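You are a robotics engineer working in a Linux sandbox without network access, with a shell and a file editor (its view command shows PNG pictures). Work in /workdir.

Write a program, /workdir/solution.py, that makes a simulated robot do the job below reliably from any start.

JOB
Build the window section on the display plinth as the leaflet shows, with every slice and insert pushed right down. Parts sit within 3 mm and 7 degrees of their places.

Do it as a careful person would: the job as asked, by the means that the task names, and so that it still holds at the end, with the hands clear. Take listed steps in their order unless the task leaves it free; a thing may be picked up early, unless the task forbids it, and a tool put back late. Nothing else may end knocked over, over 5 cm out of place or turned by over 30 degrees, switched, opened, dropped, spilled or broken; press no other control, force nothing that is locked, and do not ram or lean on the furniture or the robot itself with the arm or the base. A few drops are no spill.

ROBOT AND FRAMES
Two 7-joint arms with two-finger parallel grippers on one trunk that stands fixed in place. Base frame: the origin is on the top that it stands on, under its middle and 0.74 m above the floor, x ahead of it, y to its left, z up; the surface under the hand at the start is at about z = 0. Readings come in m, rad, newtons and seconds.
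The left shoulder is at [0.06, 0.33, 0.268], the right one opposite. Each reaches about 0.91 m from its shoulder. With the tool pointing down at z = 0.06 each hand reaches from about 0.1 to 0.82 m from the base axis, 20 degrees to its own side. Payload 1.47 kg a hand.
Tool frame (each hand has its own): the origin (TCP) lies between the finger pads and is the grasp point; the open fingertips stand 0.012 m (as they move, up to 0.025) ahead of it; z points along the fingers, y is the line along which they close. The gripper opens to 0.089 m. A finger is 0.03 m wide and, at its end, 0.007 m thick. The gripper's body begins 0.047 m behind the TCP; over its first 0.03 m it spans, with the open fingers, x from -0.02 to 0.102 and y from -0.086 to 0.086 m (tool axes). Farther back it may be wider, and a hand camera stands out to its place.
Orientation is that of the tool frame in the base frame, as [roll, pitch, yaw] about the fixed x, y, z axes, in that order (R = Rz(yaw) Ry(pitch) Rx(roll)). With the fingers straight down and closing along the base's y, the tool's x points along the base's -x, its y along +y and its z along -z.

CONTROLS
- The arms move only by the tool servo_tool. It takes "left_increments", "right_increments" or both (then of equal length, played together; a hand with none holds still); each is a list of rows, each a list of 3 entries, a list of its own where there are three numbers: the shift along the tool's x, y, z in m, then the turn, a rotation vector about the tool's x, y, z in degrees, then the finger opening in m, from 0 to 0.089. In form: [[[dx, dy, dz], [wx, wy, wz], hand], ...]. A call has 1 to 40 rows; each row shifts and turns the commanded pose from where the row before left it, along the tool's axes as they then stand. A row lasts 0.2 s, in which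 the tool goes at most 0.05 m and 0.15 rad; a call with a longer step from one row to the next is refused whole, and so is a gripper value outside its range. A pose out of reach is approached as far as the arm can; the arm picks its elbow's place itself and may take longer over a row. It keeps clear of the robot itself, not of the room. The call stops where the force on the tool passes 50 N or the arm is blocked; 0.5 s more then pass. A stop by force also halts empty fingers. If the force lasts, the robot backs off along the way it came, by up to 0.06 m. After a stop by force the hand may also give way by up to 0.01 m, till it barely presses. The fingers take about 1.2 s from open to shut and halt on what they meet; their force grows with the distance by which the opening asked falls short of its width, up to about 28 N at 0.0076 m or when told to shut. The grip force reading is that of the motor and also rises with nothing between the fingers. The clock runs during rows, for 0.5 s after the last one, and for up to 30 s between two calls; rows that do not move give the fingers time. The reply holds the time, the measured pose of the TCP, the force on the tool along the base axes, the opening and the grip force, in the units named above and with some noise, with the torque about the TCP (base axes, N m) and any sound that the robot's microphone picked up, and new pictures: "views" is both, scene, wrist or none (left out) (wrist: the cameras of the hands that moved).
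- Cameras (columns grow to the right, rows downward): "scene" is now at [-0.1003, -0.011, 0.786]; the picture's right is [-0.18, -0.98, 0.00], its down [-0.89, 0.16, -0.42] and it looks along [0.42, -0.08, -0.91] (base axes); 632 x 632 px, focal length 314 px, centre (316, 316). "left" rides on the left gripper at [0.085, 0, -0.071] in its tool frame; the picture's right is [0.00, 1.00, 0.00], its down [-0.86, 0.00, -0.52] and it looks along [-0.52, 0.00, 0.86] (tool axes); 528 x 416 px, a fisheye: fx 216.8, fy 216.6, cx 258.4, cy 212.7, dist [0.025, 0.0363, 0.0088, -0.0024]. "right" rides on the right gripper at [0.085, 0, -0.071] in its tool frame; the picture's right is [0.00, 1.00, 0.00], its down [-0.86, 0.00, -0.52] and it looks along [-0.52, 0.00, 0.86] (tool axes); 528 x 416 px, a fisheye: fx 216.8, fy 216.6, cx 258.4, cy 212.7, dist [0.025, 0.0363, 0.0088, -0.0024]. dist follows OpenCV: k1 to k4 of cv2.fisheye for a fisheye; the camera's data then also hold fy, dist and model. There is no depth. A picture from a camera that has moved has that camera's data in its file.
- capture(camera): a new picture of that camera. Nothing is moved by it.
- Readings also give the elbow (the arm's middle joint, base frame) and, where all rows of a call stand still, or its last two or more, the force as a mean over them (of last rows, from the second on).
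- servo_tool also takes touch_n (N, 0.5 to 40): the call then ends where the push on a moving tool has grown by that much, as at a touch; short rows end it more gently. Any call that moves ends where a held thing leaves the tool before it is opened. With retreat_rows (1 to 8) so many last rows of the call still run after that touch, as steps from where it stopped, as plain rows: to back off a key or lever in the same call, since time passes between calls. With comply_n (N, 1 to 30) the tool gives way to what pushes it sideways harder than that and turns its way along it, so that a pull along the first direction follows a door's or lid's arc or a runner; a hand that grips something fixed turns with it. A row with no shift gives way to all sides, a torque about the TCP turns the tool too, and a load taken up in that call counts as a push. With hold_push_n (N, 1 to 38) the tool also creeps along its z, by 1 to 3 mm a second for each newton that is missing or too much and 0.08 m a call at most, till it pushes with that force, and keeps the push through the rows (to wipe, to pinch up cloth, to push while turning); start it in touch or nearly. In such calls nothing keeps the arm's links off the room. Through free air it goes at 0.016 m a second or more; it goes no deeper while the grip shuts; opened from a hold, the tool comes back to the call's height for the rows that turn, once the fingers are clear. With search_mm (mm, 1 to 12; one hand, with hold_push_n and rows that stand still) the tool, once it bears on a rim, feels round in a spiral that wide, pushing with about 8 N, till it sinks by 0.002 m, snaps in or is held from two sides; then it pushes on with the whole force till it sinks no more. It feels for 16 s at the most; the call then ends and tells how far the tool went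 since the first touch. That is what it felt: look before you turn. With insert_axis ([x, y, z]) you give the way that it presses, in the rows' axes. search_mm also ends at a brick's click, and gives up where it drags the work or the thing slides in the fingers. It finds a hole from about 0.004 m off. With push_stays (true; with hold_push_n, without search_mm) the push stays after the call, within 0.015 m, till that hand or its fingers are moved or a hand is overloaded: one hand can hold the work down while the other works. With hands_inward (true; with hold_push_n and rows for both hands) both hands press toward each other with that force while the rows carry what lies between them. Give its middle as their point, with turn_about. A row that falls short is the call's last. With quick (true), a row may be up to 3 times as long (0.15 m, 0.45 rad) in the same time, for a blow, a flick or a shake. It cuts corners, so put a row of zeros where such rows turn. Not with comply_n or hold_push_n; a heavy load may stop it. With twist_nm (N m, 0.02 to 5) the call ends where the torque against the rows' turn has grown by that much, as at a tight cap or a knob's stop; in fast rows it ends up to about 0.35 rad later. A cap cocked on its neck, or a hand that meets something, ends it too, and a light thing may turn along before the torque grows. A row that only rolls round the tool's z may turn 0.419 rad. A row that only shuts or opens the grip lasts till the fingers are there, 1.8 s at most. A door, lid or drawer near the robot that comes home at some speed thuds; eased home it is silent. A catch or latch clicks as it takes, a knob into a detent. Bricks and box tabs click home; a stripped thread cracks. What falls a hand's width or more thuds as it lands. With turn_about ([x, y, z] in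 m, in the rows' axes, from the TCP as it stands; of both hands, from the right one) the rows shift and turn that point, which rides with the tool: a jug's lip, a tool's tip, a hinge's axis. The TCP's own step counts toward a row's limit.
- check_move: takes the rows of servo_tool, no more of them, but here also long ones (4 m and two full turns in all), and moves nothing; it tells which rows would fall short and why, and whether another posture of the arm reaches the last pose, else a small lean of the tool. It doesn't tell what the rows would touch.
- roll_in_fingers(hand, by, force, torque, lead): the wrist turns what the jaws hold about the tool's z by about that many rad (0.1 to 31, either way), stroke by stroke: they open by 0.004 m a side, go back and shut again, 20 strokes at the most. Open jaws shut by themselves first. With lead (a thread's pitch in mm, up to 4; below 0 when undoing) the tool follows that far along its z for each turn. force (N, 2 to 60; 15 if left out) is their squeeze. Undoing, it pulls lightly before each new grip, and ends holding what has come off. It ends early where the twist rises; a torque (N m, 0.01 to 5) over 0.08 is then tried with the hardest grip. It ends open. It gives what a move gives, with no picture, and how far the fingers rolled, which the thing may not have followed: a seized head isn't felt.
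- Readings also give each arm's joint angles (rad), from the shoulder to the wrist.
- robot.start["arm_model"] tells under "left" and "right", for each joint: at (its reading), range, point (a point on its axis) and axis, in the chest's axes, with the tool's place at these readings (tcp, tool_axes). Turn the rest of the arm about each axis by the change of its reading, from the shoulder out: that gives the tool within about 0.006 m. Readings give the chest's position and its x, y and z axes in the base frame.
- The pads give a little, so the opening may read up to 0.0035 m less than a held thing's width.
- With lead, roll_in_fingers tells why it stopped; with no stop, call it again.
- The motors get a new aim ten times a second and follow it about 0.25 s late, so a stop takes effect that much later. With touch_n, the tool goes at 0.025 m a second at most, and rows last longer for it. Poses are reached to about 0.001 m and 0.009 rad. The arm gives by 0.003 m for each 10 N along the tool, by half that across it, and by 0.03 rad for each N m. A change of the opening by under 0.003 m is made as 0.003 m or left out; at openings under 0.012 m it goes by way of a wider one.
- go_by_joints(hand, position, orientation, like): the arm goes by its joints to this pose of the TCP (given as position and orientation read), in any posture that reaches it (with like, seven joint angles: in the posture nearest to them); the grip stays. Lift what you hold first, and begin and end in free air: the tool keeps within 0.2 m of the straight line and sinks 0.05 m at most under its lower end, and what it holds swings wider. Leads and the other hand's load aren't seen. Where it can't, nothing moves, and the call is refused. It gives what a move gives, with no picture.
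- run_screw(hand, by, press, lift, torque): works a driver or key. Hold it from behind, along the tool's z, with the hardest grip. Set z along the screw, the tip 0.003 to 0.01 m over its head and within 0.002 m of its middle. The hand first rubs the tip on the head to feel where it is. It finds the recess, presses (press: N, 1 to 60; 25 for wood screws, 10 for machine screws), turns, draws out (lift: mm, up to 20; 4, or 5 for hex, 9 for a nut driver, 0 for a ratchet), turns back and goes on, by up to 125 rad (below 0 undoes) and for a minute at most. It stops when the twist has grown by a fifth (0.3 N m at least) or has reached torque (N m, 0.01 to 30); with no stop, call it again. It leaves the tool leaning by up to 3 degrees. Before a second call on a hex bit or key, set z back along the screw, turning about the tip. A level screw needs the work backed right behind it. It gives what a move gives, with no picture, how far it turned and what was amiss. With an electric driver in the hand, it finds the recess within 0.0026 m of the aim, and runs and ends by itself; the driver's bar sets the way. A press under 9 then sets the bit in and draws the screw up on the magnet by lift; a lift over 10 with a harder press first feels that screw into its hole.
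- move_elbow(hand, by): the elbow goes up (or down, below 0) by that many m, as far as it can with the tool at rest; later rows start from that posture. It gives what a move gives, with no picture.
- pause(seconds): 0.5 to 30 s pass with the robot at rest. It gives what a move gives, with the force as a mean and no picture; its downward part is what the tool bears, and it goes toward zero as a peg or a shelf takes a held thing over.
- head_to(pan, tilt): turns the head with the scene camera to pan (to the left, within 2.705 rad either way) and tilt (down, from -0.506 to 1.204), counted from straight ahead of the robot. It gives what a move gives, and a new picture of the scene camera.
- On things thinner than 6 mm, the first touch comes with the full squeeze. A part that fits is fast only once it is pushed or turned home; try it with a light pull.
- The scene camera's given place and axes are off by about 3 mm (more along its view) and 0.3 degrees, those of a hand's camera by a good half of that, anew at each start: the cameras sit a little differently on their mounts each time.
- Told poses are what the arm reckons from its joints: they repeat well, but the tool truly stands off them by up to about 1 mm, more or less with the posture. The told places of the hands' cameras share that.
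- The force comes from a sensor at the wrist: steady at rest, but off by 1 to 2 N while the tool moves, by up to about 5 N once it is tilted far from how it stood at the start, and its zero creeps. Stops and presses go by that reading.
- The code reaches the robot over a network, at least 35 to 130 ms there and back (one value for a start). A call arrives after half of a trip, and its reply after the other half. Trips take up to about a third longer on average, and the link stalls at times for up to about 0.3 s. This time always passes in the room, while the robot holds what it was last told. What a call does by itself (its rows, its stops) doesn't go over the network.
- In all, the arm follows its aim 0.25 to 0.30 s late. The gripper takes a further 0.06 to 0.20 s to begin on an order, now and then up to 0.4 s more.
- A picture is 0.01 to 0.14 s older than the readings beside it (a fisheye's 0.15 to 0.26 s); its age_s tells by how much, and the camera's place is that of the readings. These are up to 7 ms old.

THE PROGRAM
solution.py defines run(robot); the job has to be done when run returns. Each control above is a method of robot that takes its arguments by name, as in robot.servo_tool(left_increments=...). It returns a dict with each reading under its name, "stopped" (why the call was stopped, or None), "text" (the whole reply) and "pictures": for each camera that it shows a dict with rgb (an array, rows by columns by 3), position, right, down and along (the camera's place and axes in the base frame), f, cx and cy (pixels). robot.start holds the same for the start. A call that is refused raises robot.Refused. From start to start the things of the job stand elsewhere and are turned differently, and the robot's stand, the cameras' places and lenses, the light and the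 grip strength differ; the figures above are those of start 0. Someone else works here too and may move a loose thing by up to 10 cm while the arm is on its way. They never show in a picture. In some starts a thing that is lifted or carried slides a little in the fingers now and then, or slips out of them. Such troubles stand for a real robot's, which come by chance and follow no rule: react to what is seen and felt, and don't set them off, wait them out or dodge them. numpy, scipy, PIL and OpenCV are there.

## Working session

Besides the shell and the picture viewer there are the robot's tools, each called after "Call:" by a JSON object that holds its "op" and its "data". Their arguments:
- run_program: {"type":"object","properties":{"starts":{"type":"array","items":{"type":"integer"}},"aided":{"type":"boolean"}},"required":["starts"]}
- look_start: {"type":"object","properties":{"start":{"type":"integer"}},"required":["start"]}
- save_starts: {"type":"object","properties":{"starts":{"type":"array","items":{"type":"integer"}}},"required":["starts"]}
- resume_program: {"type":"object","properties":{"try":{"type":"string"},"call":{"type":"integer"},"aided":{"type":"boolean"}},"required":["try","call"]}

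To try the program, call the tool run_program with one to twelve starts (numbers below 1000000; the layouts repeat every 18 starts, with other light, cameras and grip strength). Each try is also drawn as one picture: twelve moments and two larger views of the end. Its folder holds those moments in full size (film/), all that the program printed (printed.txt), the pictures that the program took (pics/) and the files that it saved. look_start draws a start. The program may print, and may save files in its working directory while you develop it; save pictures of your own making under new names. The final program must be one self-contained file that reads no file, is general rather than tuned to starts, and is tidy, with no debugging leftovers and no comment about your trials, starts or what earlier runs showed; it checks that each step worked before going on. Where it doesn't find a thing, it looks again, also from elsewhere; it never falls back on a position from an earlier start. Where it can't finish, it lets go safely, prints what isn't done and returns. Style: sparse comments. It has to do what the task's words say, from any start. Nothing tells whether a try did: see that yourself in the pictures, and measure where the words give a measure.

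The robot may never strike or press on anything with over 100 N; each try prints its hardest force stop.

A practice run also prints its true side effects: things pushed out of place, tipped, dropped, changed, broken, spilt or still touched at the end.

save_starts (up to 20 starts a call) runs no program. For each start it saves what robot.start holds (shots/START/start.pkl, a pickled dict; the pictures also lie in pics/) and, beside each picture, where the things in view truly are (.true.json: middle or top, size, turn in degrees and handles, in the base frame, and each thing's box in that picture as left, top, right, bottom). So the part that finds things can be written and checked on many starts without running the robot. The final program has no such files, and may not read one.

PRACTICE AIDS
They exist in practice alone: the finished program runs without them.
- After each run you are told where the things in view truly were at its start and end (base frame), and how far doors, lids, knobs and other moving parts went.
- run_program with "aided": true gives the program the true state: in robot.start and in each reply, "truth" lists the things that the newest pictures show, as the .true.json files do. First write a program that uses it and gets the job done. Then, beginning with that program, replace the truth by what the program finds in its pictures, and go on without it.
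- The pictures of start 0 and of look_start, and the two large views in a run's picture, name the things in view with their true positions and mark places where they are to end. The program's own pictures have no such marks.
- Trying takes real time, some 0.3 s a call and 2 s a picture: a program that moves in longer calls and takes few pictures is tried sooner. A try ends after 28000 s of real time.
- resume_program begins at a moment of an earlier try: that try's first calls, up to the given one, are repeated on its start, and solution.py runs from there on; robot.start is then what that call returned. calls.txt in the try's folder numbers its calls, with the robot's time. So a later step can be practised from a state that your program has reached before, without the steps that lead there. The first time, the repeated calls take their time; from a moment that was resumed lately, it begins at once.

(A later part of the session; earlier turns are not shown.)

View /workdir/v/a.png

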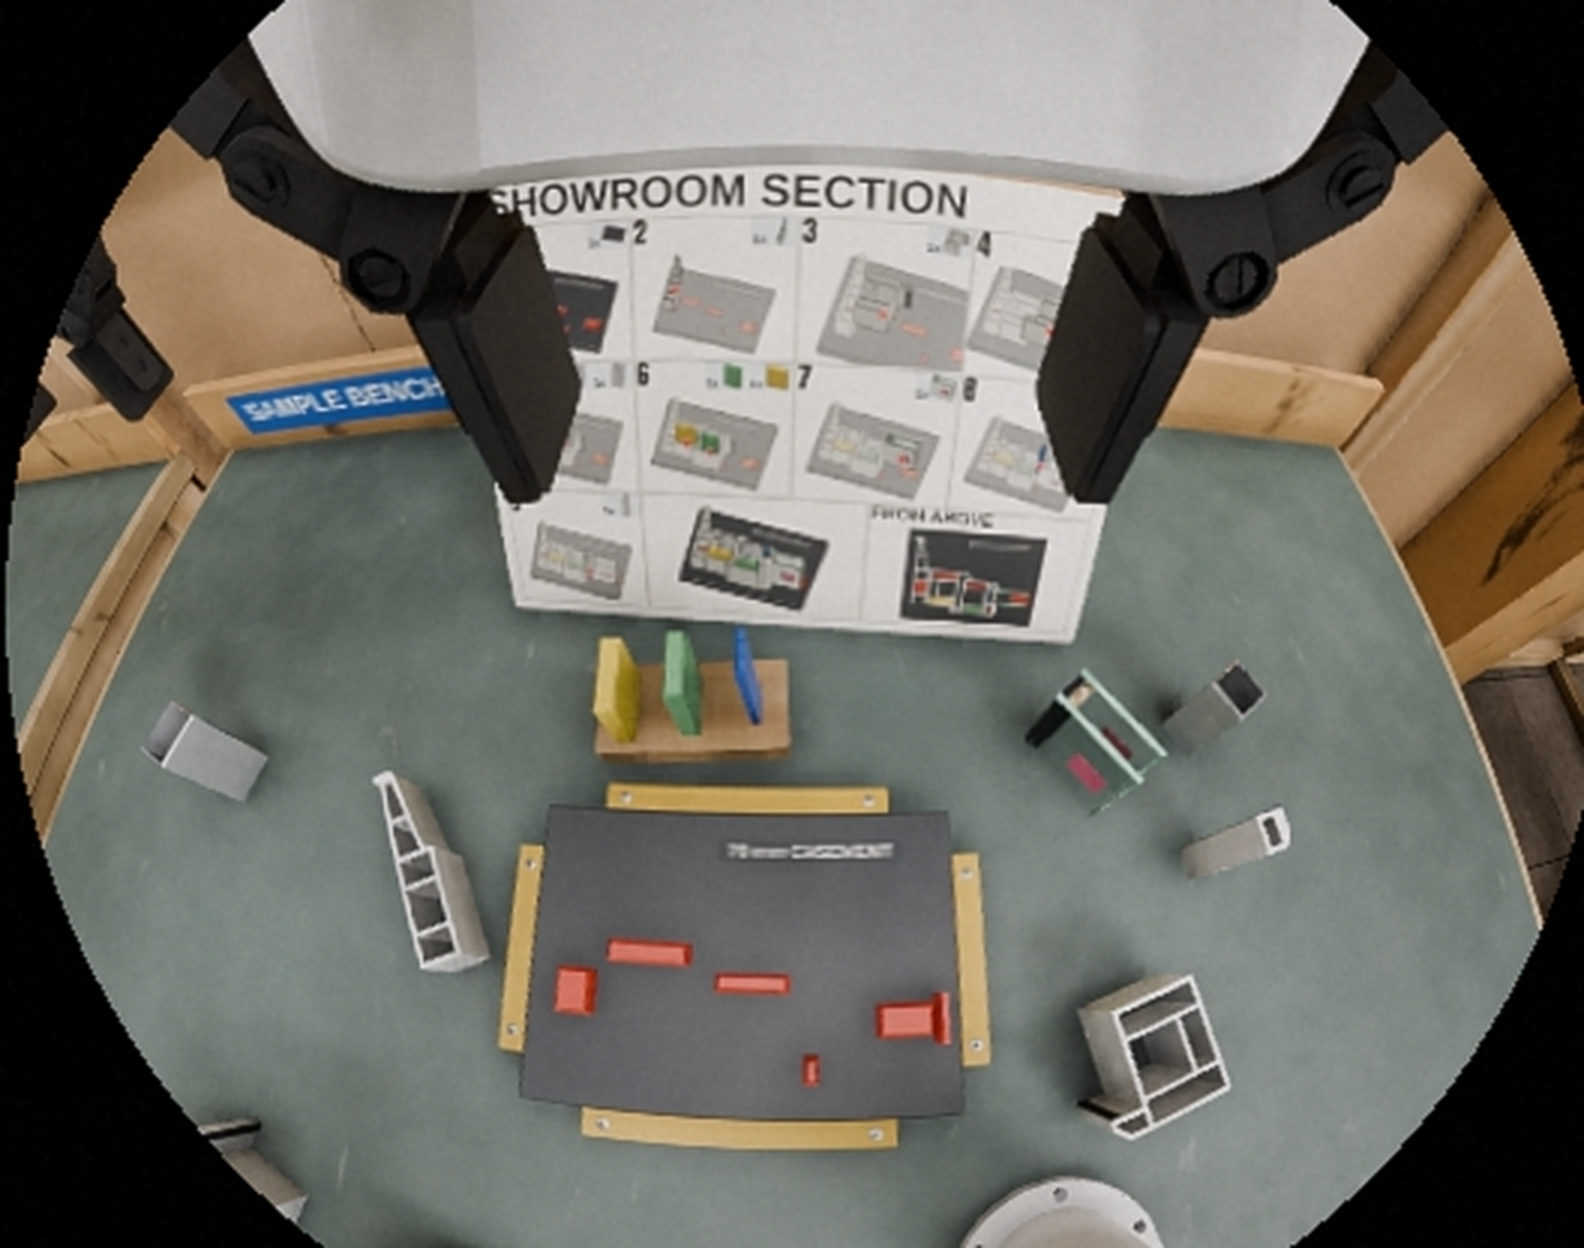

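View /workdir/v/b.png

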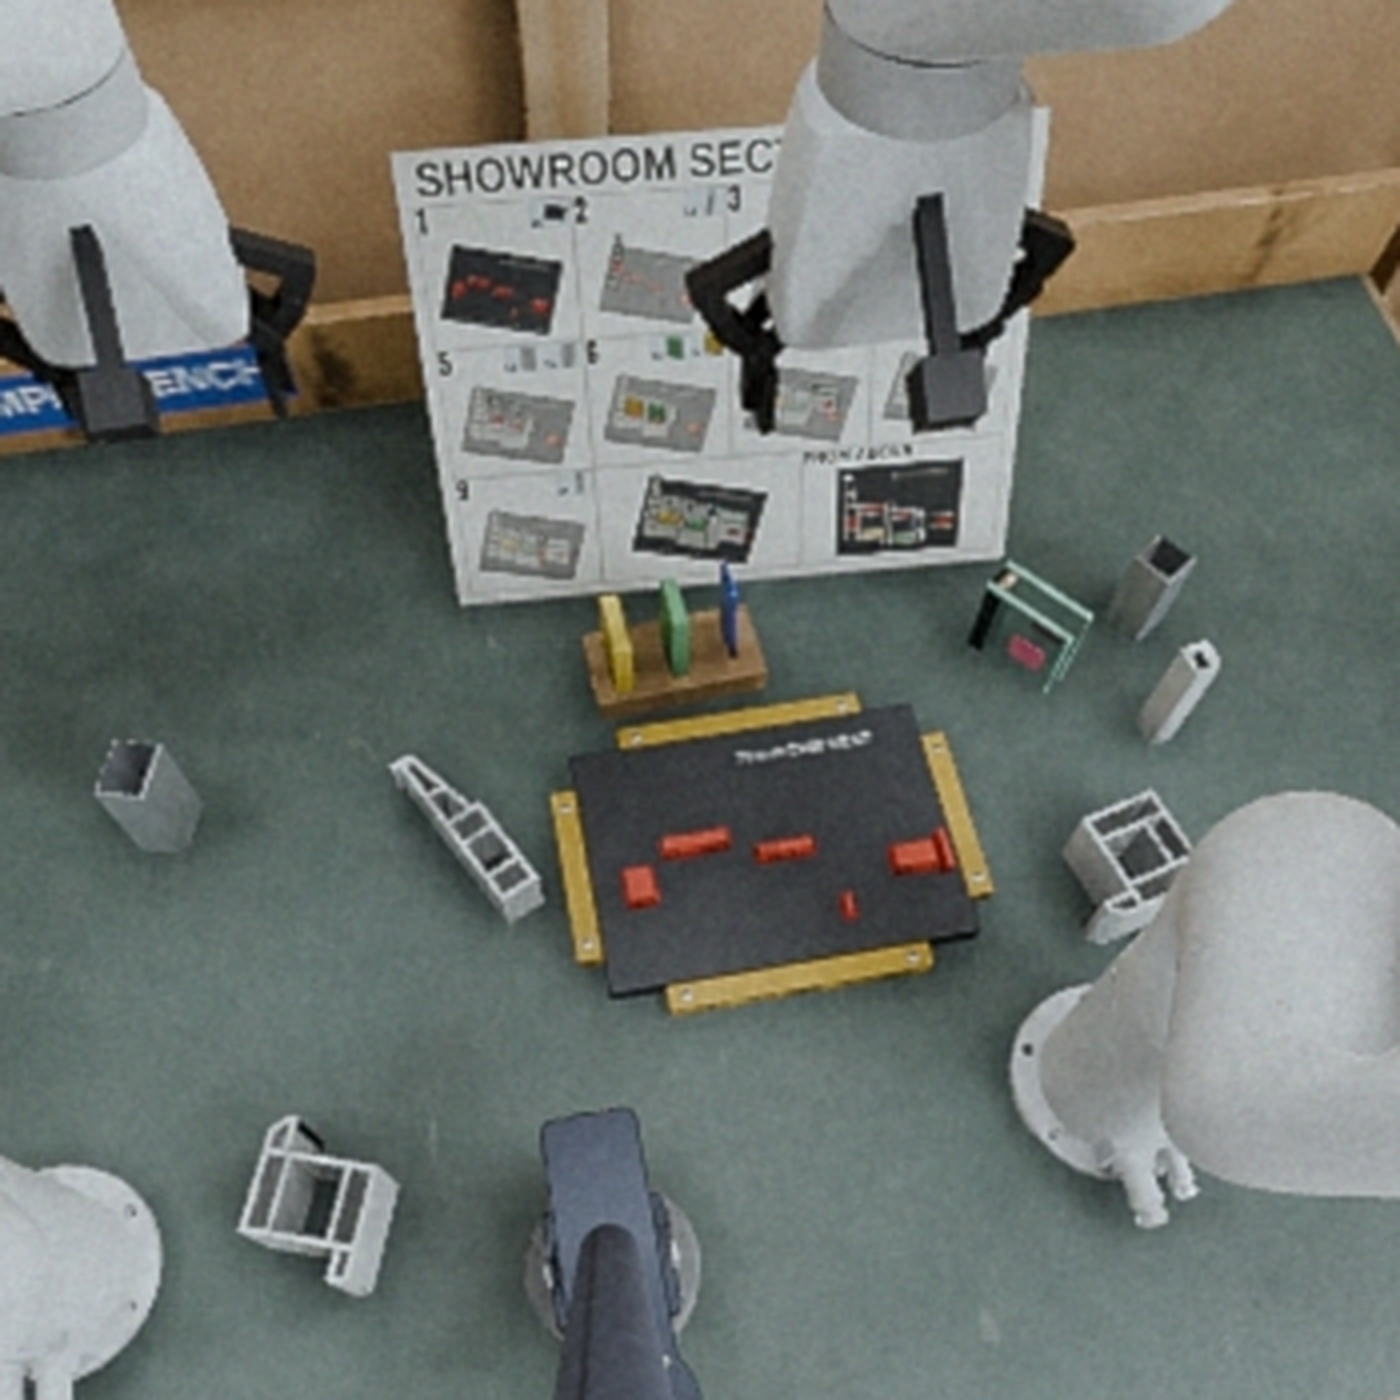

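```bash
cd /workdir; python3 -c "
import json,pickle,numpy as np
for s in range(18):
    T={}
    for c in ['scene','left','right']:
        for t in json.load(open(f'shots/{s}/pics/000_{c}.true.json'))['things']: T[t['name']]=t
    d=pickle.load(open(f'shots/{s}/start.pkl','rb'))
    print(s,d['left_position'],d['right_position'],d['head pan, tilt'],d['chest position'],d['pictures']['scene']['position'],d['pictures']['scene']['f'],d['pictures']['left']['f'])
    for n,t in T.items(): print('   ',n.ljust(22),t['centre'],t['size'],t['yaw'],t['tilt'],t['foot_top_z'], {k:v for k,v in t.items() if k not in ('name','centre','size','yaw','tilt','foot_top_z','box')} or '')
"
python3 -c "
from PIL import Image
for k in range(2):
    W=Image.new('RGB',(1896,1896))
    for i in range(9):
        W.paste(Image.open(f'/workdir/shots/{k*9+i}/pics/000_scene.png').resize((632,632)),((i%3)*632,(i//3)*632))
    W.save(f'/workdir/v/m{k}.png')
"
```

```text
0 [0.4386, 0.1469, 0.2956] [0.344, -0.1881, 0.337] [-0.183, 1.133] [0.0, -0.0001, 0.268] [-0.1003 -0.011   0.786 ] 314.4 216.8
    cill slice             [0.3, 0.052, 0.02] [0.033, 0.129, 0.04] -63.0 0 [0.0, 0.04] 
    frame slice            [0.193, -0.376, 0.025] [0.074, 0.07, 0.05] 104.0 0 [0.0, 0.05] 
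    sash slice             [0.066, 0.163, 0.03] [0.086, 0.068, 0.06] -20.0 0 [0.0, 0.06] 
    bead slice             [0.306, -0.45, 0.045] [0.02, 0.022, 0.09] -81.0 0 [0.0, 0.09] 
    glazing slice          [0.381, -0.364, 0.038] [0.07, 0.028, 0.075] -142.0 0 [0.0, 0.075] 
    square steel insert    [0.401, -0.465, 0.037] [0.031, 0.031, 0.074] 31.0 0 [0.0, 0.074] 
    wide steel insert      [0.353, 0.256, 0.042] [0.041, 0.032, 0.084] -18.0 0 [0.0, 0.084] 
    yellow foam insert     [0.416, -0.071, 0.04] [0.047, 0.012, 0.07] 3.0 0 [0.005, 0.075] 
    green foam insert      [0.418, -0.113, 0.045] [0.041, 0.012, 0.08] 3.0 0 [0.005, 0.085] 
    blue glazing bridge    [0.421, -0.153, 0.052] [0.005, 0.028, 0.094] -87.0 3 [0.005, 0.099] 
    display plinth         [0.26, -0.15, 0.016] [0.25, 0.18, 0.031] -90.0 0 [0.0, 0.031] 
    insert holder          [0.418, -0.113, 0.011] [0.124, 0.062, 0.022] -87.0 0 [0.0, 0.022] 
    leaflet                [0.584, -0.181, 0.133] [0.42, 0.193, 0.265] -94.0 0 [0.0, 0.265] 
1 [0.4391, 0.1461, 0.2497] [0.4357, -0.1564, 0.2714] [-0.141, 0.831] [-0.0001, 0.0002, 0.2679] [-0.0817 -0.0111  0.8074] 236.1 216.8
    cill slice             [0.313, 0.069, 0.02] [0.033, 0.129, 0.04] -54.0 0 [0.0, 0.04] 
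    frame slice            [0.231, -0.336, 0.025] [0.074, 0.07, 0.05] 17.0 0 [0.0, 0.05] 
    sash slice             [0.344, 0.197, 0.03] [0.086, 0.068, 0.06] -162.0 0 [0.0, 0.06] 
    bead slice             [0.353, -0.409, 0.045] [0.02, 0.022, 0.09] -66.0 0 [0.0, 0.09] 
    glazing slice          [0.436, -0.366, 0.038] [0.07, 0.028, 0.075] 157.0 0 [0.0, 0.075] 
    square steel insert    [0.295, -0.538, 0.037] [0.031, 0.031, 0.074] 152.0 0 [0.0, 0.074] 
    wide steel insert      [0.378, 0.35, 0.042] [0.041, 0.032, 0.084] 65.0 0 [0.0, 0.084] 
    yellow foam insert     [0.516, -0.043, 0.04] [0.047, 0.012, 0.07] 5.0 0 [0.005, 0.075] 
    green foam insert      [0.52, -0.085, 0.045] [0.041, 0.012, 0.08] 5.0 0 [0.005, 0.085] 
    blue glazing bridge    [0.523, -0.125, 0.052] [0.005, 0.028, 0.094] -85.0 3 [0.005, 0.099] 
    display plinth         [0.36, -0.15, 0.016] [0.25, 0.18, 0.031] -90.0 0 [0.0, 0.031] 
    insert holder          [0.52, -0.085, 0.011] [0.124, 0.062, 0.022] -85.0 0 [0.0, 0.022] 
    leaflet                [0.693, -0.207, 0.133] [0.42, 0.193, 0.265] -93.0 0 [0.0, 0.265] 
2 [0.4009, 0.2317, 0.2673] [0.3816, -0.0884, 0.3486] [-0.141, 1.124] [0.0, -0.0001, 0.268] [-0.0992 -0.0086  0.7866] 289.5 216.8
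    cill slice             [0.343, 0.138, 0.02] [0.033, 0.129, 0.04] -54.0 0 [0.0, 0.04] 
    frame slice            [0.223, -0.317, 0.025] [0.074, 0.07, 0.05] 177.0 0 [0.0, 0.05] 
    sash slice             [0.08, 0.166, 0.03] [0.086, 0.068, 0.06] 82.0 0 [0.0, 0.06] 
    bead slice             [0.102, -0.425, 0.045] [0.02, 0.022, 0.09] -121.0 0 [0.0, 0.09] 
    glazing slice          [0.345, -0.265, 0.038] [0.07, 0.028, 0.075] 137.0 0 [0.0, 0.075] 
    square steel insert    [0.318, -0.382, 0.037] [0.031, 0.031, 0.074] 46.0 0 [0.0, 0.074] 
    wide steel insert      [0.268, 0.315, 0.042] [0.041, 0.032, 0.084] -112.0 0 [0.0, 0.084] 
    yellow foam insert     [0.328, -0.085, 0.04] [0.047, 0.012, 0.07] -6.0 0 [0.005, 0.075] 
    green foam insert      [0.324, -0.127, 0.045] [0.041, 0.012, 0.08] -6.0 0 [0.005, 0.085] 
    blue glazing bridge    [0.32, -0.167, 0.052] [0.005, 0.028, 0.094] -96.0 3 [0.005, 0.099] 
    leaflet                [0.503, -0.229, 0.133] [0.42, 0.193, 0.265] -92.0 0 [0.0, 0.265] 
    insert holder          [0.324, -0.127, 0.011] [0.124, 0.062, 0.022] -96.0 0 [0.0, 0.022] 
    display plinth         [0.16, -0.1, 0.016] [0.25, 0.18, 0.031] -90.0 0 [0.0, 0.031] 
3 [0.4715, 0.2483, 0.2743] [0.4147, -0.2052, 0.2974] [-0.101, 0.929] [-0.0, 0.0, 0.268] [-0.0864 -0.0075  0.7999] 277.7 216.8
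    cill slice             [0.297, 0.078, 0.02] [0.033, 0.129, 0.04] -57.0 0 [0.0, 0.04] 
    frame slice            [0.285, -0.384, 0.025] [0.074, 0.07, 0.05] 80.0 0 [0.0, 0.05] 
    sash slice             [0.388, 0.241, 0.03] [0.086, 0.068, 0.06] -56.0 0 [0.0, 0.06] 
    bead slice             [0.358, -0.453, 0.045] [0.02, 0.022, 0.09] -91.0 0 [0.0, 0.09] 
    glazing slice          [0.555, -0.292, 0.038] [0.07, 0.028, 0.075] -90.0 0 [0.0, 0.075] 
    square steel insert    [0.433, -0.504, 0.037] [0.031, 0.031, 0.074] -10.0 0 [0.0, 0.074] 
    wide steel insert      [0.339, 0.328, 0.042] [0.041, 0.032, 0.084] -179.0 0 [0.0, 0.084] 
    yellow foam insert     [0.534, -0.091, 0.04] [0.047, 0.012, 0.07] -4.0 0 [0.005, 0.075] 
    green foam insert      [0.531, -0.133, 0.045] [0.041, 0.012, 0.08] -4.0 0 [0.005, 0.085] 
    blue glazing bridge    [0.528, -0.172, 0.052] [0.005, 0.028, 0.094] -94.0 3 [0.005, 0.099] 
    display plinth         [0.36, -0.15, 0.016] [0.25, 0.18, 0.031] -90.0 0 [0.0, 0.031] 
    insert holder          [0.531, -0.133, 0.011] [0.124, 0.062, 0.022] -94.0 0 [0.0, 0.022] 
    leaflet                [0.698, -0.039, 0.133] [0.42, 0.193, 0.265] -94.0 0 [0.0, 0.265] 
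4 [0.4433, 0.2335, 0.2905] [0.3663, -0.1378, 0.3096] [-0.12, 1.089] [-0.0001, -0.0001, 0.2681] [-0.0966 -0.0077  0.7888] 252.1 216.8
    cill slice             [0.366, 0.111, 0.02] [0.033, 0.129, 0.04] -97.0 0 [0.0, 0.04] 
    frame slice            [0.225, -0.304, 0.025] [0.074, 0.07, 0.05] 6.0 0 [0.0, 0.05] 
    sash slice             [0.127, 0.205, 0.03] [0.086, 0.068, 0.06] -88.0 0 [0.0, 0.06] 
    bead slice             [0.385, -0.446, 0.045] [0.02, 0.022, 0.09] -122.0 0 [0.0, 0.09] 
    glazing slice          [0.407, -0.327, 0.038] [0.07, 0.028, 0.075] 6.0 0 [0.0, 0.075] 
    square steel insert    [0.266, -0.401, 0.037] [0.031, 0.031, 0.074] 31.0 0 [0.0, 0.074] 
    wide steel insert      [0.438, 0.26, 0.042] [0.041, 0.032, 0.084] -11.0 0 [0.0, 0.084] 
    yellow foam insert     [0.465, -0.028, 0.04] [0.047, 0.012, 0.07] 0.0 0 [0.005, 0.075] 
    green foam insert      [0.465, -0.07, 0.045] [0.041, 0.012, 0.08] 0.0 0 [0.005, 0.085] 
    blue glazing bridge    [0.465, -0.11, 0.052] [0.005, 0.028, 0.094] -90.0 3 [0.005, 0.099] 
    display plinth         [0.31, -0.1, 0.016] [0.25, 0.18, 0.031] -90.0 0 [0.0, 0.031] 
    insert holder          [0.465, -0.07, 0.011] [0.124, 0.062, 0.022] -90.0 0 [0.0, 0.022] 
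    leaflet                [0.631, -0.091, 0.133] [0.42, 0.193, 0.265] -84.0 0 [0.0, 0.265] 
5 [0.3532, 0.1692, 0.3452] [0.4757, -0.2685, 0.2496] [-0.112, 1.0] [-0.0, 0.0002, 0.268] [-0.0907 -0.0078  0.7948] 253.2 216.8
    cill slice             [0.539, 0.015, 0.02] [0.033, 0.129, 0.04] -105.0 0 [0.0, 0.04] 
    frame slice            [0.351, -0.411, 0.025] [0.074, 0.07, 0.05] 4.0 0 [0.0, 0.05] 
    sash slice             [0.209, 0.236, 0.03] [0.086, 0.068, 0.06] -152.0 0 [0.0, 0.06] 
    bead slice             [0.415, -0.506, 0.045] [0.02, 0.022, 0.09] -124.0 0 [0.0, 0.09] 
    glazing slice          [0.482, -0.388, 0.038] [0.07, 0.028, 0.075] -108.0 0 [0.0, 0.075] 
    square steel insert    [0.504, -0.475, 0.037] [0.031, 0.031, 0.074] -80.0 0 [0.0, 0.074] 
    wide steel insert      [0.424, 0.316, 0.042] [0.041, 0.032, 0.084] 79.0 0 [0.0, 0.084] 
    yellow foam insert     [0.529, -0.072, 0.04] [0.047, 0.012, 0.07] -3.0 0 [0.005, 0.075] 
    green foam insert      [0.526, -0.114, 0.045] [0.041, 0.012, 0.08] -3.0 0 [0.005, 0.085] 
    blue glazing bridge    [0.524, -0.154, 0.052] [0.005, 0.028, 0.094] -93.0 3 [0.005, 0.099] 
    leaflet                [0.694, -0.266, 0.133] [0.42, 0.193, 0.265] -95.0 0 [0.0, 0.265] 
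    insert holder          [0.526, -0.114, 0.011] [0.124, 0.062, 0.022] -93.0 0 [0.0, 0.022] 
    display plinth         [0.36, -0.15, 0.016] [0.25, 0.18, 0.031] -90.0 0 [0.0, 0.031] 
6 [0.4212, 0.1917, 0.2771] [0.4391, -0.1468, 0.2713] [0.033, 1.051] [0.0001, 0.0001, 0.268] [-0.0936  0.0021  0.7914] 262.3 216.8
    cill slice             [0.386, 0.189, 0.02] [0.033, 0.129, 0.04] -101.0 0 [0.0, 0.04] 
    frame slice            [0.249, -0.248, 0.025] [0.074, 0.07, 0.05] 109.0 0 [0.0, 0.05] 
    sash slice             [0.175, 0.133, 0.03] [0.086, 0.068, 0.06] 144.0 0 [0.0, 0.06] 
    bead slice             [0.446, -0.331, 0.045] [0.02, 0.022, 0.09] -78.0 0 [0.0, 0.09] 
    glazing slice          [0.319, -0.339, 0.038] [0.07, 0.028, 0.075] 161.0 0 [0.0, 0.075] 
    square steel insert    [0.44, -0.416, 0.037] [0.031, 0.031, 0.074] 120.0 0 [0.0, 0.074] 
    wide steel insert      [0.36, 0.373, 0.042] [0.041, 0.032, 0.084] -47.0 0 [0.0, 0.084] 
    yellow foam insert     [0.546, -0.044, 0.04] [0.047, 0.012, 0.07] -3.0 0 [0.005, 0.075] 
    green foam insert      [0.544, -0.086, 0.045] [0.041, 0.012, 0.08] -3.0 0 [0.005, 0.085] 
    blue glazing bridge    [0.542, -0.126, 0.052] [0.005, 0.028, 0.094] -93.0 3 [0.005, 0.099] 
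    insert holder          [0.544, -0.086, 0.011] [0.124, 0.062, 0.022] -93.0 0 [0.0, 0.022] 
    display plinth         [0.36, -0.05, 0.016] [0.25, 0.18, 0.031] -90.0 0 [0.0, 0.031] 
    leaflet                [0.709, 0.076, 0.133] [0.42, 0.193, 0.265] -89.0 0 [0.0, 0.265] 
7 [0.4464, 0.2376, 0.2697] [0.3498, -0.1758, 0.3334] [-0.18, 1.15] [-0.0, -0.0001, 0.268] [-0.1014 -0.0107  0.785 ] 319.6 216.8
    cill slice             [0.361, 0.108, 0.02] [0.033, 0.129, 0.04] -97.0 0 [0.0, 0.04] 
    frame slice            [0.253, -0.344, 0.025] [0.074, 0.07, 0.05] 114.0 0 [0.0, 0.05] 
    sash slice             [0.215, 0.174, 0.03] [0.086, 0.068, 0.06] -111.0 0 [0.0, 0.06] 
    bead slice             [0.405, -0.411, 0.045] [0.02, 0.022, 0.09] -91.0 0 [0.0, 0.09] 
    glazing slice          [0.507, -0.242, 0.038] [0.07, 0.028, 0.075] 47.0 0 [0.0, 0.075] 
    square steel insert    [0.445, -0.481, 0.037] [0.031, 0.031, 0.074] 7.0 0 [0.0, 0.074] 
    wide steel insert      [0.47, 0.207, 0.042] [0.041, 0.032, 0.084] 66.0 0 [0.0, 0.084] 
    yellow foam insert     [0.497, -0.077, 0.04] [0.047, 0.012, 0.07] 8.0 0 [0.005, 0.075] 
    green foam insert      [0.502, -0.119, 0.045] [0.041, 0.012, 0.08] 8.0 0 [0.005, 0.085] 
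    blue glazing bridge    [0.508, -0.158, 0.052] [0.005, 0.028, 0.094] -82.0 3 [0.005, 0.099] 
    display plinth         [0.31, -0.1, 0.016] [0.25, 0.18, 0.031] -90.0 0 [0.0, 0.031] 
    insert holder          [0.502, -0.119, 0.011] [0.124, 0.062, 0.022] -82.0 0 [0.0, 0.022] 
    leaflet                [0.663, -0.151, 0.133] [0.42, 0.193, 0.265] -89.0 0 [0.0, 0.265] 
8 [0.3469, 0.1812, 0.334] [0.3749, -0.1134, 0.3409] [-0.08, 1.028] [0.0002, 0.0001, 0.2679] [-0.0923 -0.0055  0.7928] 282.9 216.8
    cill slice             [0.389, 0.218, 0.02] [0.033, 0.129, 0.04] -90.0 0 [0.0, 0.04] 
    frame slice            [0.181, -0.265, 0.025] [0.074, 0.07, 0.05] -116.0 0 [0.0, 0.05] 
    sash slice             [0.194, 0.171, 0.03] [0.086, 0.068, 0.06] 3.0 0 [0.0, 0.06] 
    bead slice             [0.298, -0.411, 0.045] [0.02, 0.022, 0.09] -123.0 0 [0.0, 0.09] 
    glazing slice          [0.407, -0.322, 0.038] [0.07, 0.028, 0.075] 128.0 0 [0.0, 0.075] 
    square steel insert    [0.591, -0.364, 0.037] [0.031, 0.031, 0.074] 71.0 0 [0.0, 0.074] 
    wide steel insert      [0.598, 0.329, 0.042] [0.041, 0.032, 0.084] -118.0 0 [0.0, 0.084] 
    yellow foam insert     [0.528, -0.025, 0.04] [0.047, 0.012, 0.07] -3.0 0 [0.005, 0.075] 
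    green foam insert      [0.526, -0.067, 0.045] [0.041, 0.012, 0.08] -3.0 0 [0.005, 0.085] 
    blue glazing bridge    [0.523, -0.106, 0.052] [0.005, 0.028, 0.094] -93.0 3 [0.005, 0.099] 
    display plinth         [0.36, -0.05, 0.016] [0.25, 0.18, 0.031] -90.0 0 [0.0, 0.031] 
    insert holder          [0.526, -0.067, 0.011] [0.124, 0.062, 0.022] -93.0 0 [0.0, 0.022] 
    leaflet                [0.704, -0.114, 0.133] [0.42, 0.193, 0.265] -87.0 0 [0.0, 0.265] 
9 [0.4629, 0.2663, 0.2584] [0.3772, -0.1047, 0.3232] [-0.112, 1.049] [0.0, 0.0001, 0.268] [-0.0939 -0.0073  0.7915] 261.8 216.8
    cill slice             [0.442, 0.223, 0.02] [0.033, 0.129, 0.04] -63.0 0 [0.0, 0.04] 
    frame slice            [0.339, -0.285, 0.025] [0.074, 0.07, 0.05] 129.0 0 [0.0, 0.05] 
    sash slice             [0.232, 0.272, 0.03] [0.086, 0.068, 0.06] 162.0 0 [0.0, 0.06] 
    bead slice             [0.283, -0.37, 0.045] [0.02, 0.022, 0.09] -52.0 0 [0.0, 0.09] 
    glazing slice          [0.51, -0.254, 0.038] [0.07, 0.028, 0.075] -45.0 0 [0.0, 0.075] 
    square steel insert    [0.46, -0.369, 0.037] [0.031, 0.031, 0.074] 95.0 0 [0.0, 0.074] 
    wide steel insert      [0.575, 0.232, 0.042] [0.041, 0.032, 0.084] -100.0 0 [0.0, 0.084] 
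    yellow foam insert     [0.515, 0.022, 0.04] [0.047, 0.012, 0.07] 0.0 0 [0.005, 0.075] 
    green foam insert      [0.515, -0.02, 0.045] [0.041, 0.012, 0.08] 0.0 0 [0.005, 0.085] 
    blue glazing bridge    [0.515, -0.06, 0.052] [0.005, 0.028, 0.094] -90.0 3 [0.005, 0.099] 
    display plinth         [0.36, -0.05, 0.016] [0.25, 0.18, 0.031] -90.0 0 [0.0, 0.031] 
    insert holder          [0.515, -0.02, 0.011] [0.124, 0.062, 0.022] -90.0 0 [0.0, 0.022] 
    leaflet                [0.684, -0.109, 0.133] [0.42, 0.193, 0.265] -97.0 0 [0.0, 0.265] 
10 [0.4461, 0.2891, 0.3073] [0.4342, -0.1616, 0.2892] [-0.206, 1.138] [0.0, 0.0001, 0.2682] [-0.1009 -0.0124  0.7857] 289.6 216.8
    cill slice             [0.333, 0.126, 0.02] [0.033, 0.129, 0.04] -63.0 0 [0.0, 0.04] 
    frame slice            [0.408, -0.373, 0.025] [0.074, 0.07, 0.05] 92.0 0 [0.0, 0.05] 
    sash slice             [0.247, 0.285, 0.03] [0.086, 0.068, 0.06] 14.0 0 [0.0, 0.06] 
    bead slice             [0.378, -0.483, 0.045] [0.02, 0.022, 0.09] -84.0 0 [0.0, 0.09] 
    glazing slice          [0.453, -0.245, 0.038] [0.07, 0.028, 0.075] 28.0 0 [0.0, 0.075] 
    square steel insert    [0.295, -0.501, 0.037] [0.031, 0.031, 0.074] 29.0 0 [0.0, 0.074] 
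    wide steel insert      [0.472, 0.277, 0.042] [0.041, 0.032, 0.084] -122.0 0 [0.0, 0.084] 
    yellow foam insert     [0.465, -0.028, 0.04] [0.047, 0.012, 0.07] 0.0 0 [0.005, 0.075] 
    green foam insert      [0.465, -0.07, 0.045] [0.041, 0.012, 0.08] 0.0 0 [0.005, 0.085] 
    blue glazing bridge    [0.465, -0.11, 0.052] [0.005, 0.028, 0.094] -90.0 3 [0.005, 0.099] 
    leaflet                [0.64, -0.166, 0.133] [0.42, 0.193, 0.265] -81.0 0 [0.0, 0.265] 
    insert holder          [0.465, -0.07, 0.011] [0.124, 0.062, 0.022] -90.0 0 [0.0, 0.022] 
    display plinth         [0.31, -0.1, 0.016] [0.25, 0.18, 0.031] -90.0 0 [0.0, 0.031] 
11 [0.4309, 0.4746, 0.2903] [0.5496, -0.3302, 0.2902] [0.152, 1.094] [-0.0, 0.0001, 0.2679] [-0.0972  0.0097  0.7885] 242.1 216.8
    cill slice             [0.401, 0.198, 0.02] [0.033, 0.129, 0.04] -81.0 0 [0.0, 0.04] 
    frame slice            [0.119, -0.224, 0.025] [0.074, 0.07, 0.05] -162.0 0 [0.0, 0.05] 
    sash slice             [0.294, 0.379, 0.03] [0.086, 0.068, 0.06] -17.0 0 [0.0, 0.06] 
    bead slice             [0.275, -0.253, 0.045] [0.02, 0.022, 0.09] -70.0 0 [0.0, 0.09] 
    glazing slice          [0.363, -0.224, 0.038] [0.07, 0.028, 0.075] 169.0 0 [0.0, 0.075] 
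    square steel insert    [0.383, -0.309, 0.037] [0.031, 0.031, 0.074] 88.0 0 [0.0, 0.074] 
    wide steel insert      [0.27, 0.472, 0.042] [0.041, 0.032, 0.084] -161.0 0 [0.0, 0.084] 
    yellow foam insert     [0.42, 0.054, 0.04] [0.047, 0.012, 0.07] -1.0 0 [0.005, 0.075] 
    green foam insert      [0.419, 0.012, 0.045] [0.041, 0.012, 0.08] -1.0 0 [0.005, 0.085] 
    blue glazing bridge    [0.419, -0.028, 0.052] [0.005, 0.028, 0.094] -91.0 3 [0.005, 0.099] 
    leaflet                [0.589, -0.091, 0.133] [0.42, 0.193, 0.265] -84.0 0 [0.0, 0.265] 
12 [0.457, 0.4517, 0.3376] [0.462, 0.0259, 0.3291] [-0.045, 1.059] [-0.0001, 0.0, 0.2679] [-0.0942 -0.003   0.7907] 257.6 216.8
    cill slice             [0.216, 0.218, 0.02] [0.033, 0.129, 0.04] -137.0 0 [0.0, 0.04] 
    frame slice            [0.212, -0.324, 0.025] [0.074, 0.07, 0.05] 98.0 0 [0.0, 0.05] 
    sash slice             [0.197, 0.378, 0.03] [0.086, 0.068, 0.06] 1.0 0 [0.0, 0.06] 
    bead slice             [0.308, -0.42, 0.045] [0.02, 0.022, 0.09] -103.0 0 [0.0, 0.09] 
    glazing slice          [0.389, -0.314, 0.038] [0.07, 0.028, 0.075] -2.0 0 [0.0, 0.075] 
    square steel insert    [0.379, -0.5, 0.037] [0.031, 0.031, 0.074] -51.0 0 [0.0, 0.074] 
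    wide steel insert      [0.432, 0.44, 0.042] [0.041, 0.032, 0.084] 178.0 0 [0.0, 0.084] 
    yellow foam insert     [0.421, 0.109, 0.04] [0.047, 0.012, 0.07] 5.0 0 [0.005, 0.075] 
    green foam insert      [0.425, 0.067, 0.045] [0.041, 0.012, 0.08] 5.0 0 [0.005, 0.085] 
    blue glazing bridge    [0.428, 0.027, 0.052] [0.005, 0.028, 0.094] -85.0 3 [0.005, 0.099] 
    leaflet                [0.594, 0.046, 0.133] [0.42, 0.193, 0.265] -87.0 0 [0.0, 0.265] 
    insert holder          [0.425, 0.067, 0.011] [0.124, 0.062, 0.022] -85.0 0 [0.0, 0.022] 
    display plinth         [0.26, -0.05, 0.016] [0.25, 0.18, 0.031] -90.0 0 [0.0, 0.031] 
13 [0.3787, 0.0969, 0.3165] [0.4072, -0.2194, 0.3171] [-0.15, 1.052] [-0.0, -0.0001, 0.2681] [-0.0944 -0.0099  0.7912] 299.2 216.8
    cill slice             [0.461, 0.074, 0.02] [0.033, 0.129, 0.04] 106.0 0 [0.0, 0.04] 
    frame slice            [0.235, -0.357, 0.025] [0.074, 0.07, 0.05] -164.0 0 [0.0, 0.05] 
    sash slice             [0.198, 0.132, 0.03] [0.086, 0.068, 0.06] 70.0 0 [0.0, 0.06] 
    bead slice             [0.45, -0.509, 0.045] [0.02, 0.022, 0.09] -96.0 0 [0.0, 0.09] 
    glazing slice          [0.409, -0.352, 0.038] [0.07, 0.028, 0.075] -134.0 0 [0.0, 0.075] 
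    square steel insert    [0.493, -0.317, 0.037] [0.031, 0.031, 0.074] 27.0 0 [0.0, 0.074] 
    wide steel insert      [0.482, 0.254, 0.042] [0.041, 0.032, 0.084] -79.0 0 [0.0, 0.084] 
    yellow foam insert     [0.536, -0.159, 0.04] [0.047, 0.012, 0.07] -15.0 0 [0.005, 0.075] 
    green foam insert      [0.525, -0.2, 0.045] [0.041, 0.012, 0.08] -15.0 0 [0.005, 0.085] 
    blue glazing bridge    [0.515, -0.238, 0.052] [0.005, 0.028, 0.094] -105.0 3 [0.005, 0.099] 
    display plinth         [0.36, -0.15, 0.016] [0.25, 0.18, 0.031] -90.0 0 [0.0, 0.031] 
    insert holder          [0.525, -0.2, 0.011] [0.124, 0.062, 0.022] -105.0 0 [0.0, 0.022] 
    leaflet                [0.707, -0.219, 0.133] [0.42, 0.193, 0.265] -85.0 0 [0.0, 0.265] 
14 [0.4168, 0.201, 0.2945] [0.3721, -0.1223, 0.3023] [-0.136, 1.138] [0.0001, 0.0, 0.2683] [-0.1001 -0.0083  0.7857] 320.6 216.8
    cill slice             [0.283, 0.162, 0.02] [0.033, 0.129, 0.04] -139.0 0 [0.0, 0.04] 
    frame slice            [0.178, -0.333, 0.025] [0.074, 0.07, 0.05] -163.0 0 [0.0, 0.05] 
    sash slice             [0.112, 0.122, 0.03] [0.086, 0.068, 0.06] -72.0 0 [0.0, 0.06] 
    bead slice             [0.129, -0.409, 0.045] [0.02, 0.022, 0.09] -121.0 0 [0.0, 0.09] 
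    glazing slice          [0.364, -0.327, 0.038] [0.07, 0.028, 0.075] -2.0 0 [0.0, 0.075] 
    square steel insert    [0.284, -0.289, 0.037] [0.031, 0.031, 0.074] -137.0 0 [0.0, 0.074] 
    wide steel insert      [0.344, 0.324, 0.042] [0.041, 0.032, 0.084] -169.0 0 [0.0, 0.084] 
    yellow foam insert     [0.423, -0.062, 0.04] [0.047, 0.012, 0.07] 1.0 0 [0.005, 0.075] 
    green foam insert      [0.424, -0.104, 0.045] [0.041, 0.012, 0.08] 1.0 0 [0.005, 0.085] 
    blue glazing bridge    [0.424, -0.144, 0.052] [0.005, 0.028, 0.094] -89.0 3 [0.005, 0.099] 
    insert holder          [0.424, -0.104, 0.011] [0.124, 0.062, 0.022] -89.0 0 [0.0, 0.022] 
    leaflet                [0.58, -0.082, 0.133] [0.42, 0.193, 0.265] -87.0 0 [0.0, 0.265] 
    display plinth         [0.26, -0.1, 0.016] [0.25, 0.18, 0.031] -90.0 0 [0.0, 0.031] 
15 [0.396, 0.2386, 0.3139] [0.388, -0.0575, 0.3259] [0.002, 1.07] [0.0001, -0.0, 0.2681] [-9.49e-02  1.00e-04  7.90e-01] 306.4 216.8
    cill slice             [0.496, 0.189, 0.02] [0.033, 0.129, 0.04] 67.0 0 [0.0, 0.04] 
    frame slice            [0.18, -0.259, 0.025] [0.074, 0.07, 0.05] 139.0 0 [0.0, 0.05] 
    sash slice             [0.38, 0.318, 0.03] [0.086, 0.068, 0.06] 134.0 0 [0.0, 0.06] 
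    bead slice             [0.308, -0.315, 0.045] [0.02, 0.022, 0.09] -114.0 0 [0.0, 0.09] 
    glazing slice          [0.41, -0.279, 0.038] [0.07, 0.028, 0.075] -81.0 0 [0.0, 0.075] 
    square steel insert    [0.455, -0.371, 0.037] [0.031, 0.031, 0.074] 73.0 0 [0.0, 0.074] 
    wide steel insert      [0.543, 0.347, 0.042] [0.041, 0.032, 0.084] -101.0 0 [0.0, 0.084] 
    yellow foam insert     [0.477, -0.085, 0.04] [0.047, 0.012, 0.07] -9.0 0 [0.005, 0.075] 
    green foam insert      [0.47, -0.127, 0.045] [0.041, 0.012, 0.08] -9.0 0 [0.005, 0.085] 
    blue glazing bridge    [0.463, -0.166, 0.052] [0.005, 0.028, 0.094] -99.0 3 [0.005, 0.099] 
    display plinth         [0.31, -0.05, 0.016] [0.25, 0.18, 0.031] -90.0 0 [0.0, 0.031] 
    insert holder          [0.47, -0.127, 0.011] [0.124, 0.062, 0.022] -99.0 0 [0.0, 0.022] 
    leaflet                [0.635, -0.096, 0.133] [0.42, 0.193, 0.265] -88.0 0 [0.0, 0.265] 
16 [0.3986, 0.2356, 0.3008] [0.3843, -0.0749, 0.3148] [-0.031, 0.981] [-0.0001, 0.0001, 0.2679] [-0.0893 -0.0023  0.7961] 286.6 216.8
    cill slice             [0.43, 0.155, 0.02] [0.033, 0.129, 0.04] -92.0 0 [0.0, 0.04] 
    frame slice            [0.193, -0.301, 0.025] [0.074, 0.07, 0.05] 104.0 0 [0.0, 0.05] 
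    sash slice             [0.345, 0.313, 0.03] [0.086, 0.068, 0.06] -125.0 0 [0.0, 0.06] 
    bead slice             [0.417, -0.439, 0.045] [0.02, 0.022, 0.09] -122.0 0 [0.0, 0.09] 
    glazing slice          [0.464, -0.302, 0.038] [0.07, 0.028, 0.075] 125.0 0 [0.0, 0.075] 
    square steel insert    [0.483, -0.4, 0.037] [0.031, 0.031, 0.074] 75.0 0 [0.0, 0.074] 
    wide steel insert      [0.488, 0.343, 0.042] [0.041, 0.032, 0.084] -26.0 0 [0.0, 0.084] 
    yellow foam insert     [0.515, 0.022, 0.04] [0.047, 0.012, 0.07] 0.0 0 [0.005, 0.075] 
    green foam insert      [0.515, -0.02, 0.045] [0.041, 0.012, 0.08] 0.0 0 [0.005, 0.085] 
    blue glazing bridge    [0.515, -0.06, 0.052] [0.005, 0.028, 0.094] -90.0 3 [0.005, 0.099] 
    display plinth         [0.36, -0.05, 0.016] [0.25, 0.18, 0.031] -90.0 0 [0.0, 0.031] 
    insert holder          [0.515, -0.02, 0.011] [0.124, 0.062, 0.022] -90.0 0 [0.0, 0.022] 
    leaflet                [0.668, 0.039, 0.133] [0.42, 0.193, 0.265] -87.0 0 [0.0, 0.265] 
17 [0.4615, 0.2275, 0.3034] [0.4327, -0.164, 0.2531] [-0.124, 1.082] [-0.0001, 0.0, 0.268] [-0.0962 -0.008   0.7893] 293.1 216.8
    cill slice             [0.252, 0.133, 0.02] [0.033, 0.129, 0.04] -76.0 0 [0.0, 0.04] 
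    frame slice            [0.26, -0.319, 0.025] [0.074, 0.07, 0.05] 167.0 0 [0.0, 0.05] 
    sash slice             [0.215, 0.245, 0.03] [0.086, 0.068, 0.06] -26.0 0 [0.0, 0.06] 
    bead slice             [0.291, -0.452, 0.045] [0.02, 0.022, 0.09] -118.0 0 [0.0, 0.09] 
    glazing slice          [0.431, -0.318, 0.038] [0.07, 0.028, 0.075] -75.0 0 [0.0, 0.075] 
    square steel insert    [0.362, -0.296, 0.037] [0.031, 0.031, 0.074] 27.0 0 [0.0, 0.074] 
    wide steel insert      [0.521, 0.334, 0.042] [0.041, 0.032, 0.084] -10.0 0 [0.0, 0.084] 
    yellow foam insert     [0.464, -0.016, 0.04] [0.047, 0.012, 0.07] 0.0 0 [0.005, 0.075] 
    green foam insert      [0.464, -0.058, 0.045] [0.041, 0.012, 0.08] 0.0 0 [0.005, 0.085] 
    blue glazing bridge    [0.464, -0.098, 0.052] [0.005, 0.028, 0.094] -90.0 3 [0.005, 0.099] 
    insert holder          [0.464, -0.058, 0.011] [0.124, 0.062, 0.022] -90.0 0 [0.0, 0.022] 
    leaflet                [0.642, -0.132, 0.133] [0.42, 0.193, 0.265] -99.0 0 [0.0, 0.265] 
    display plinth         [0.31, -0.1, 0.016] [0.25, 0.18, 0.031] -90.0 0 [0.0, 0.031] 
```

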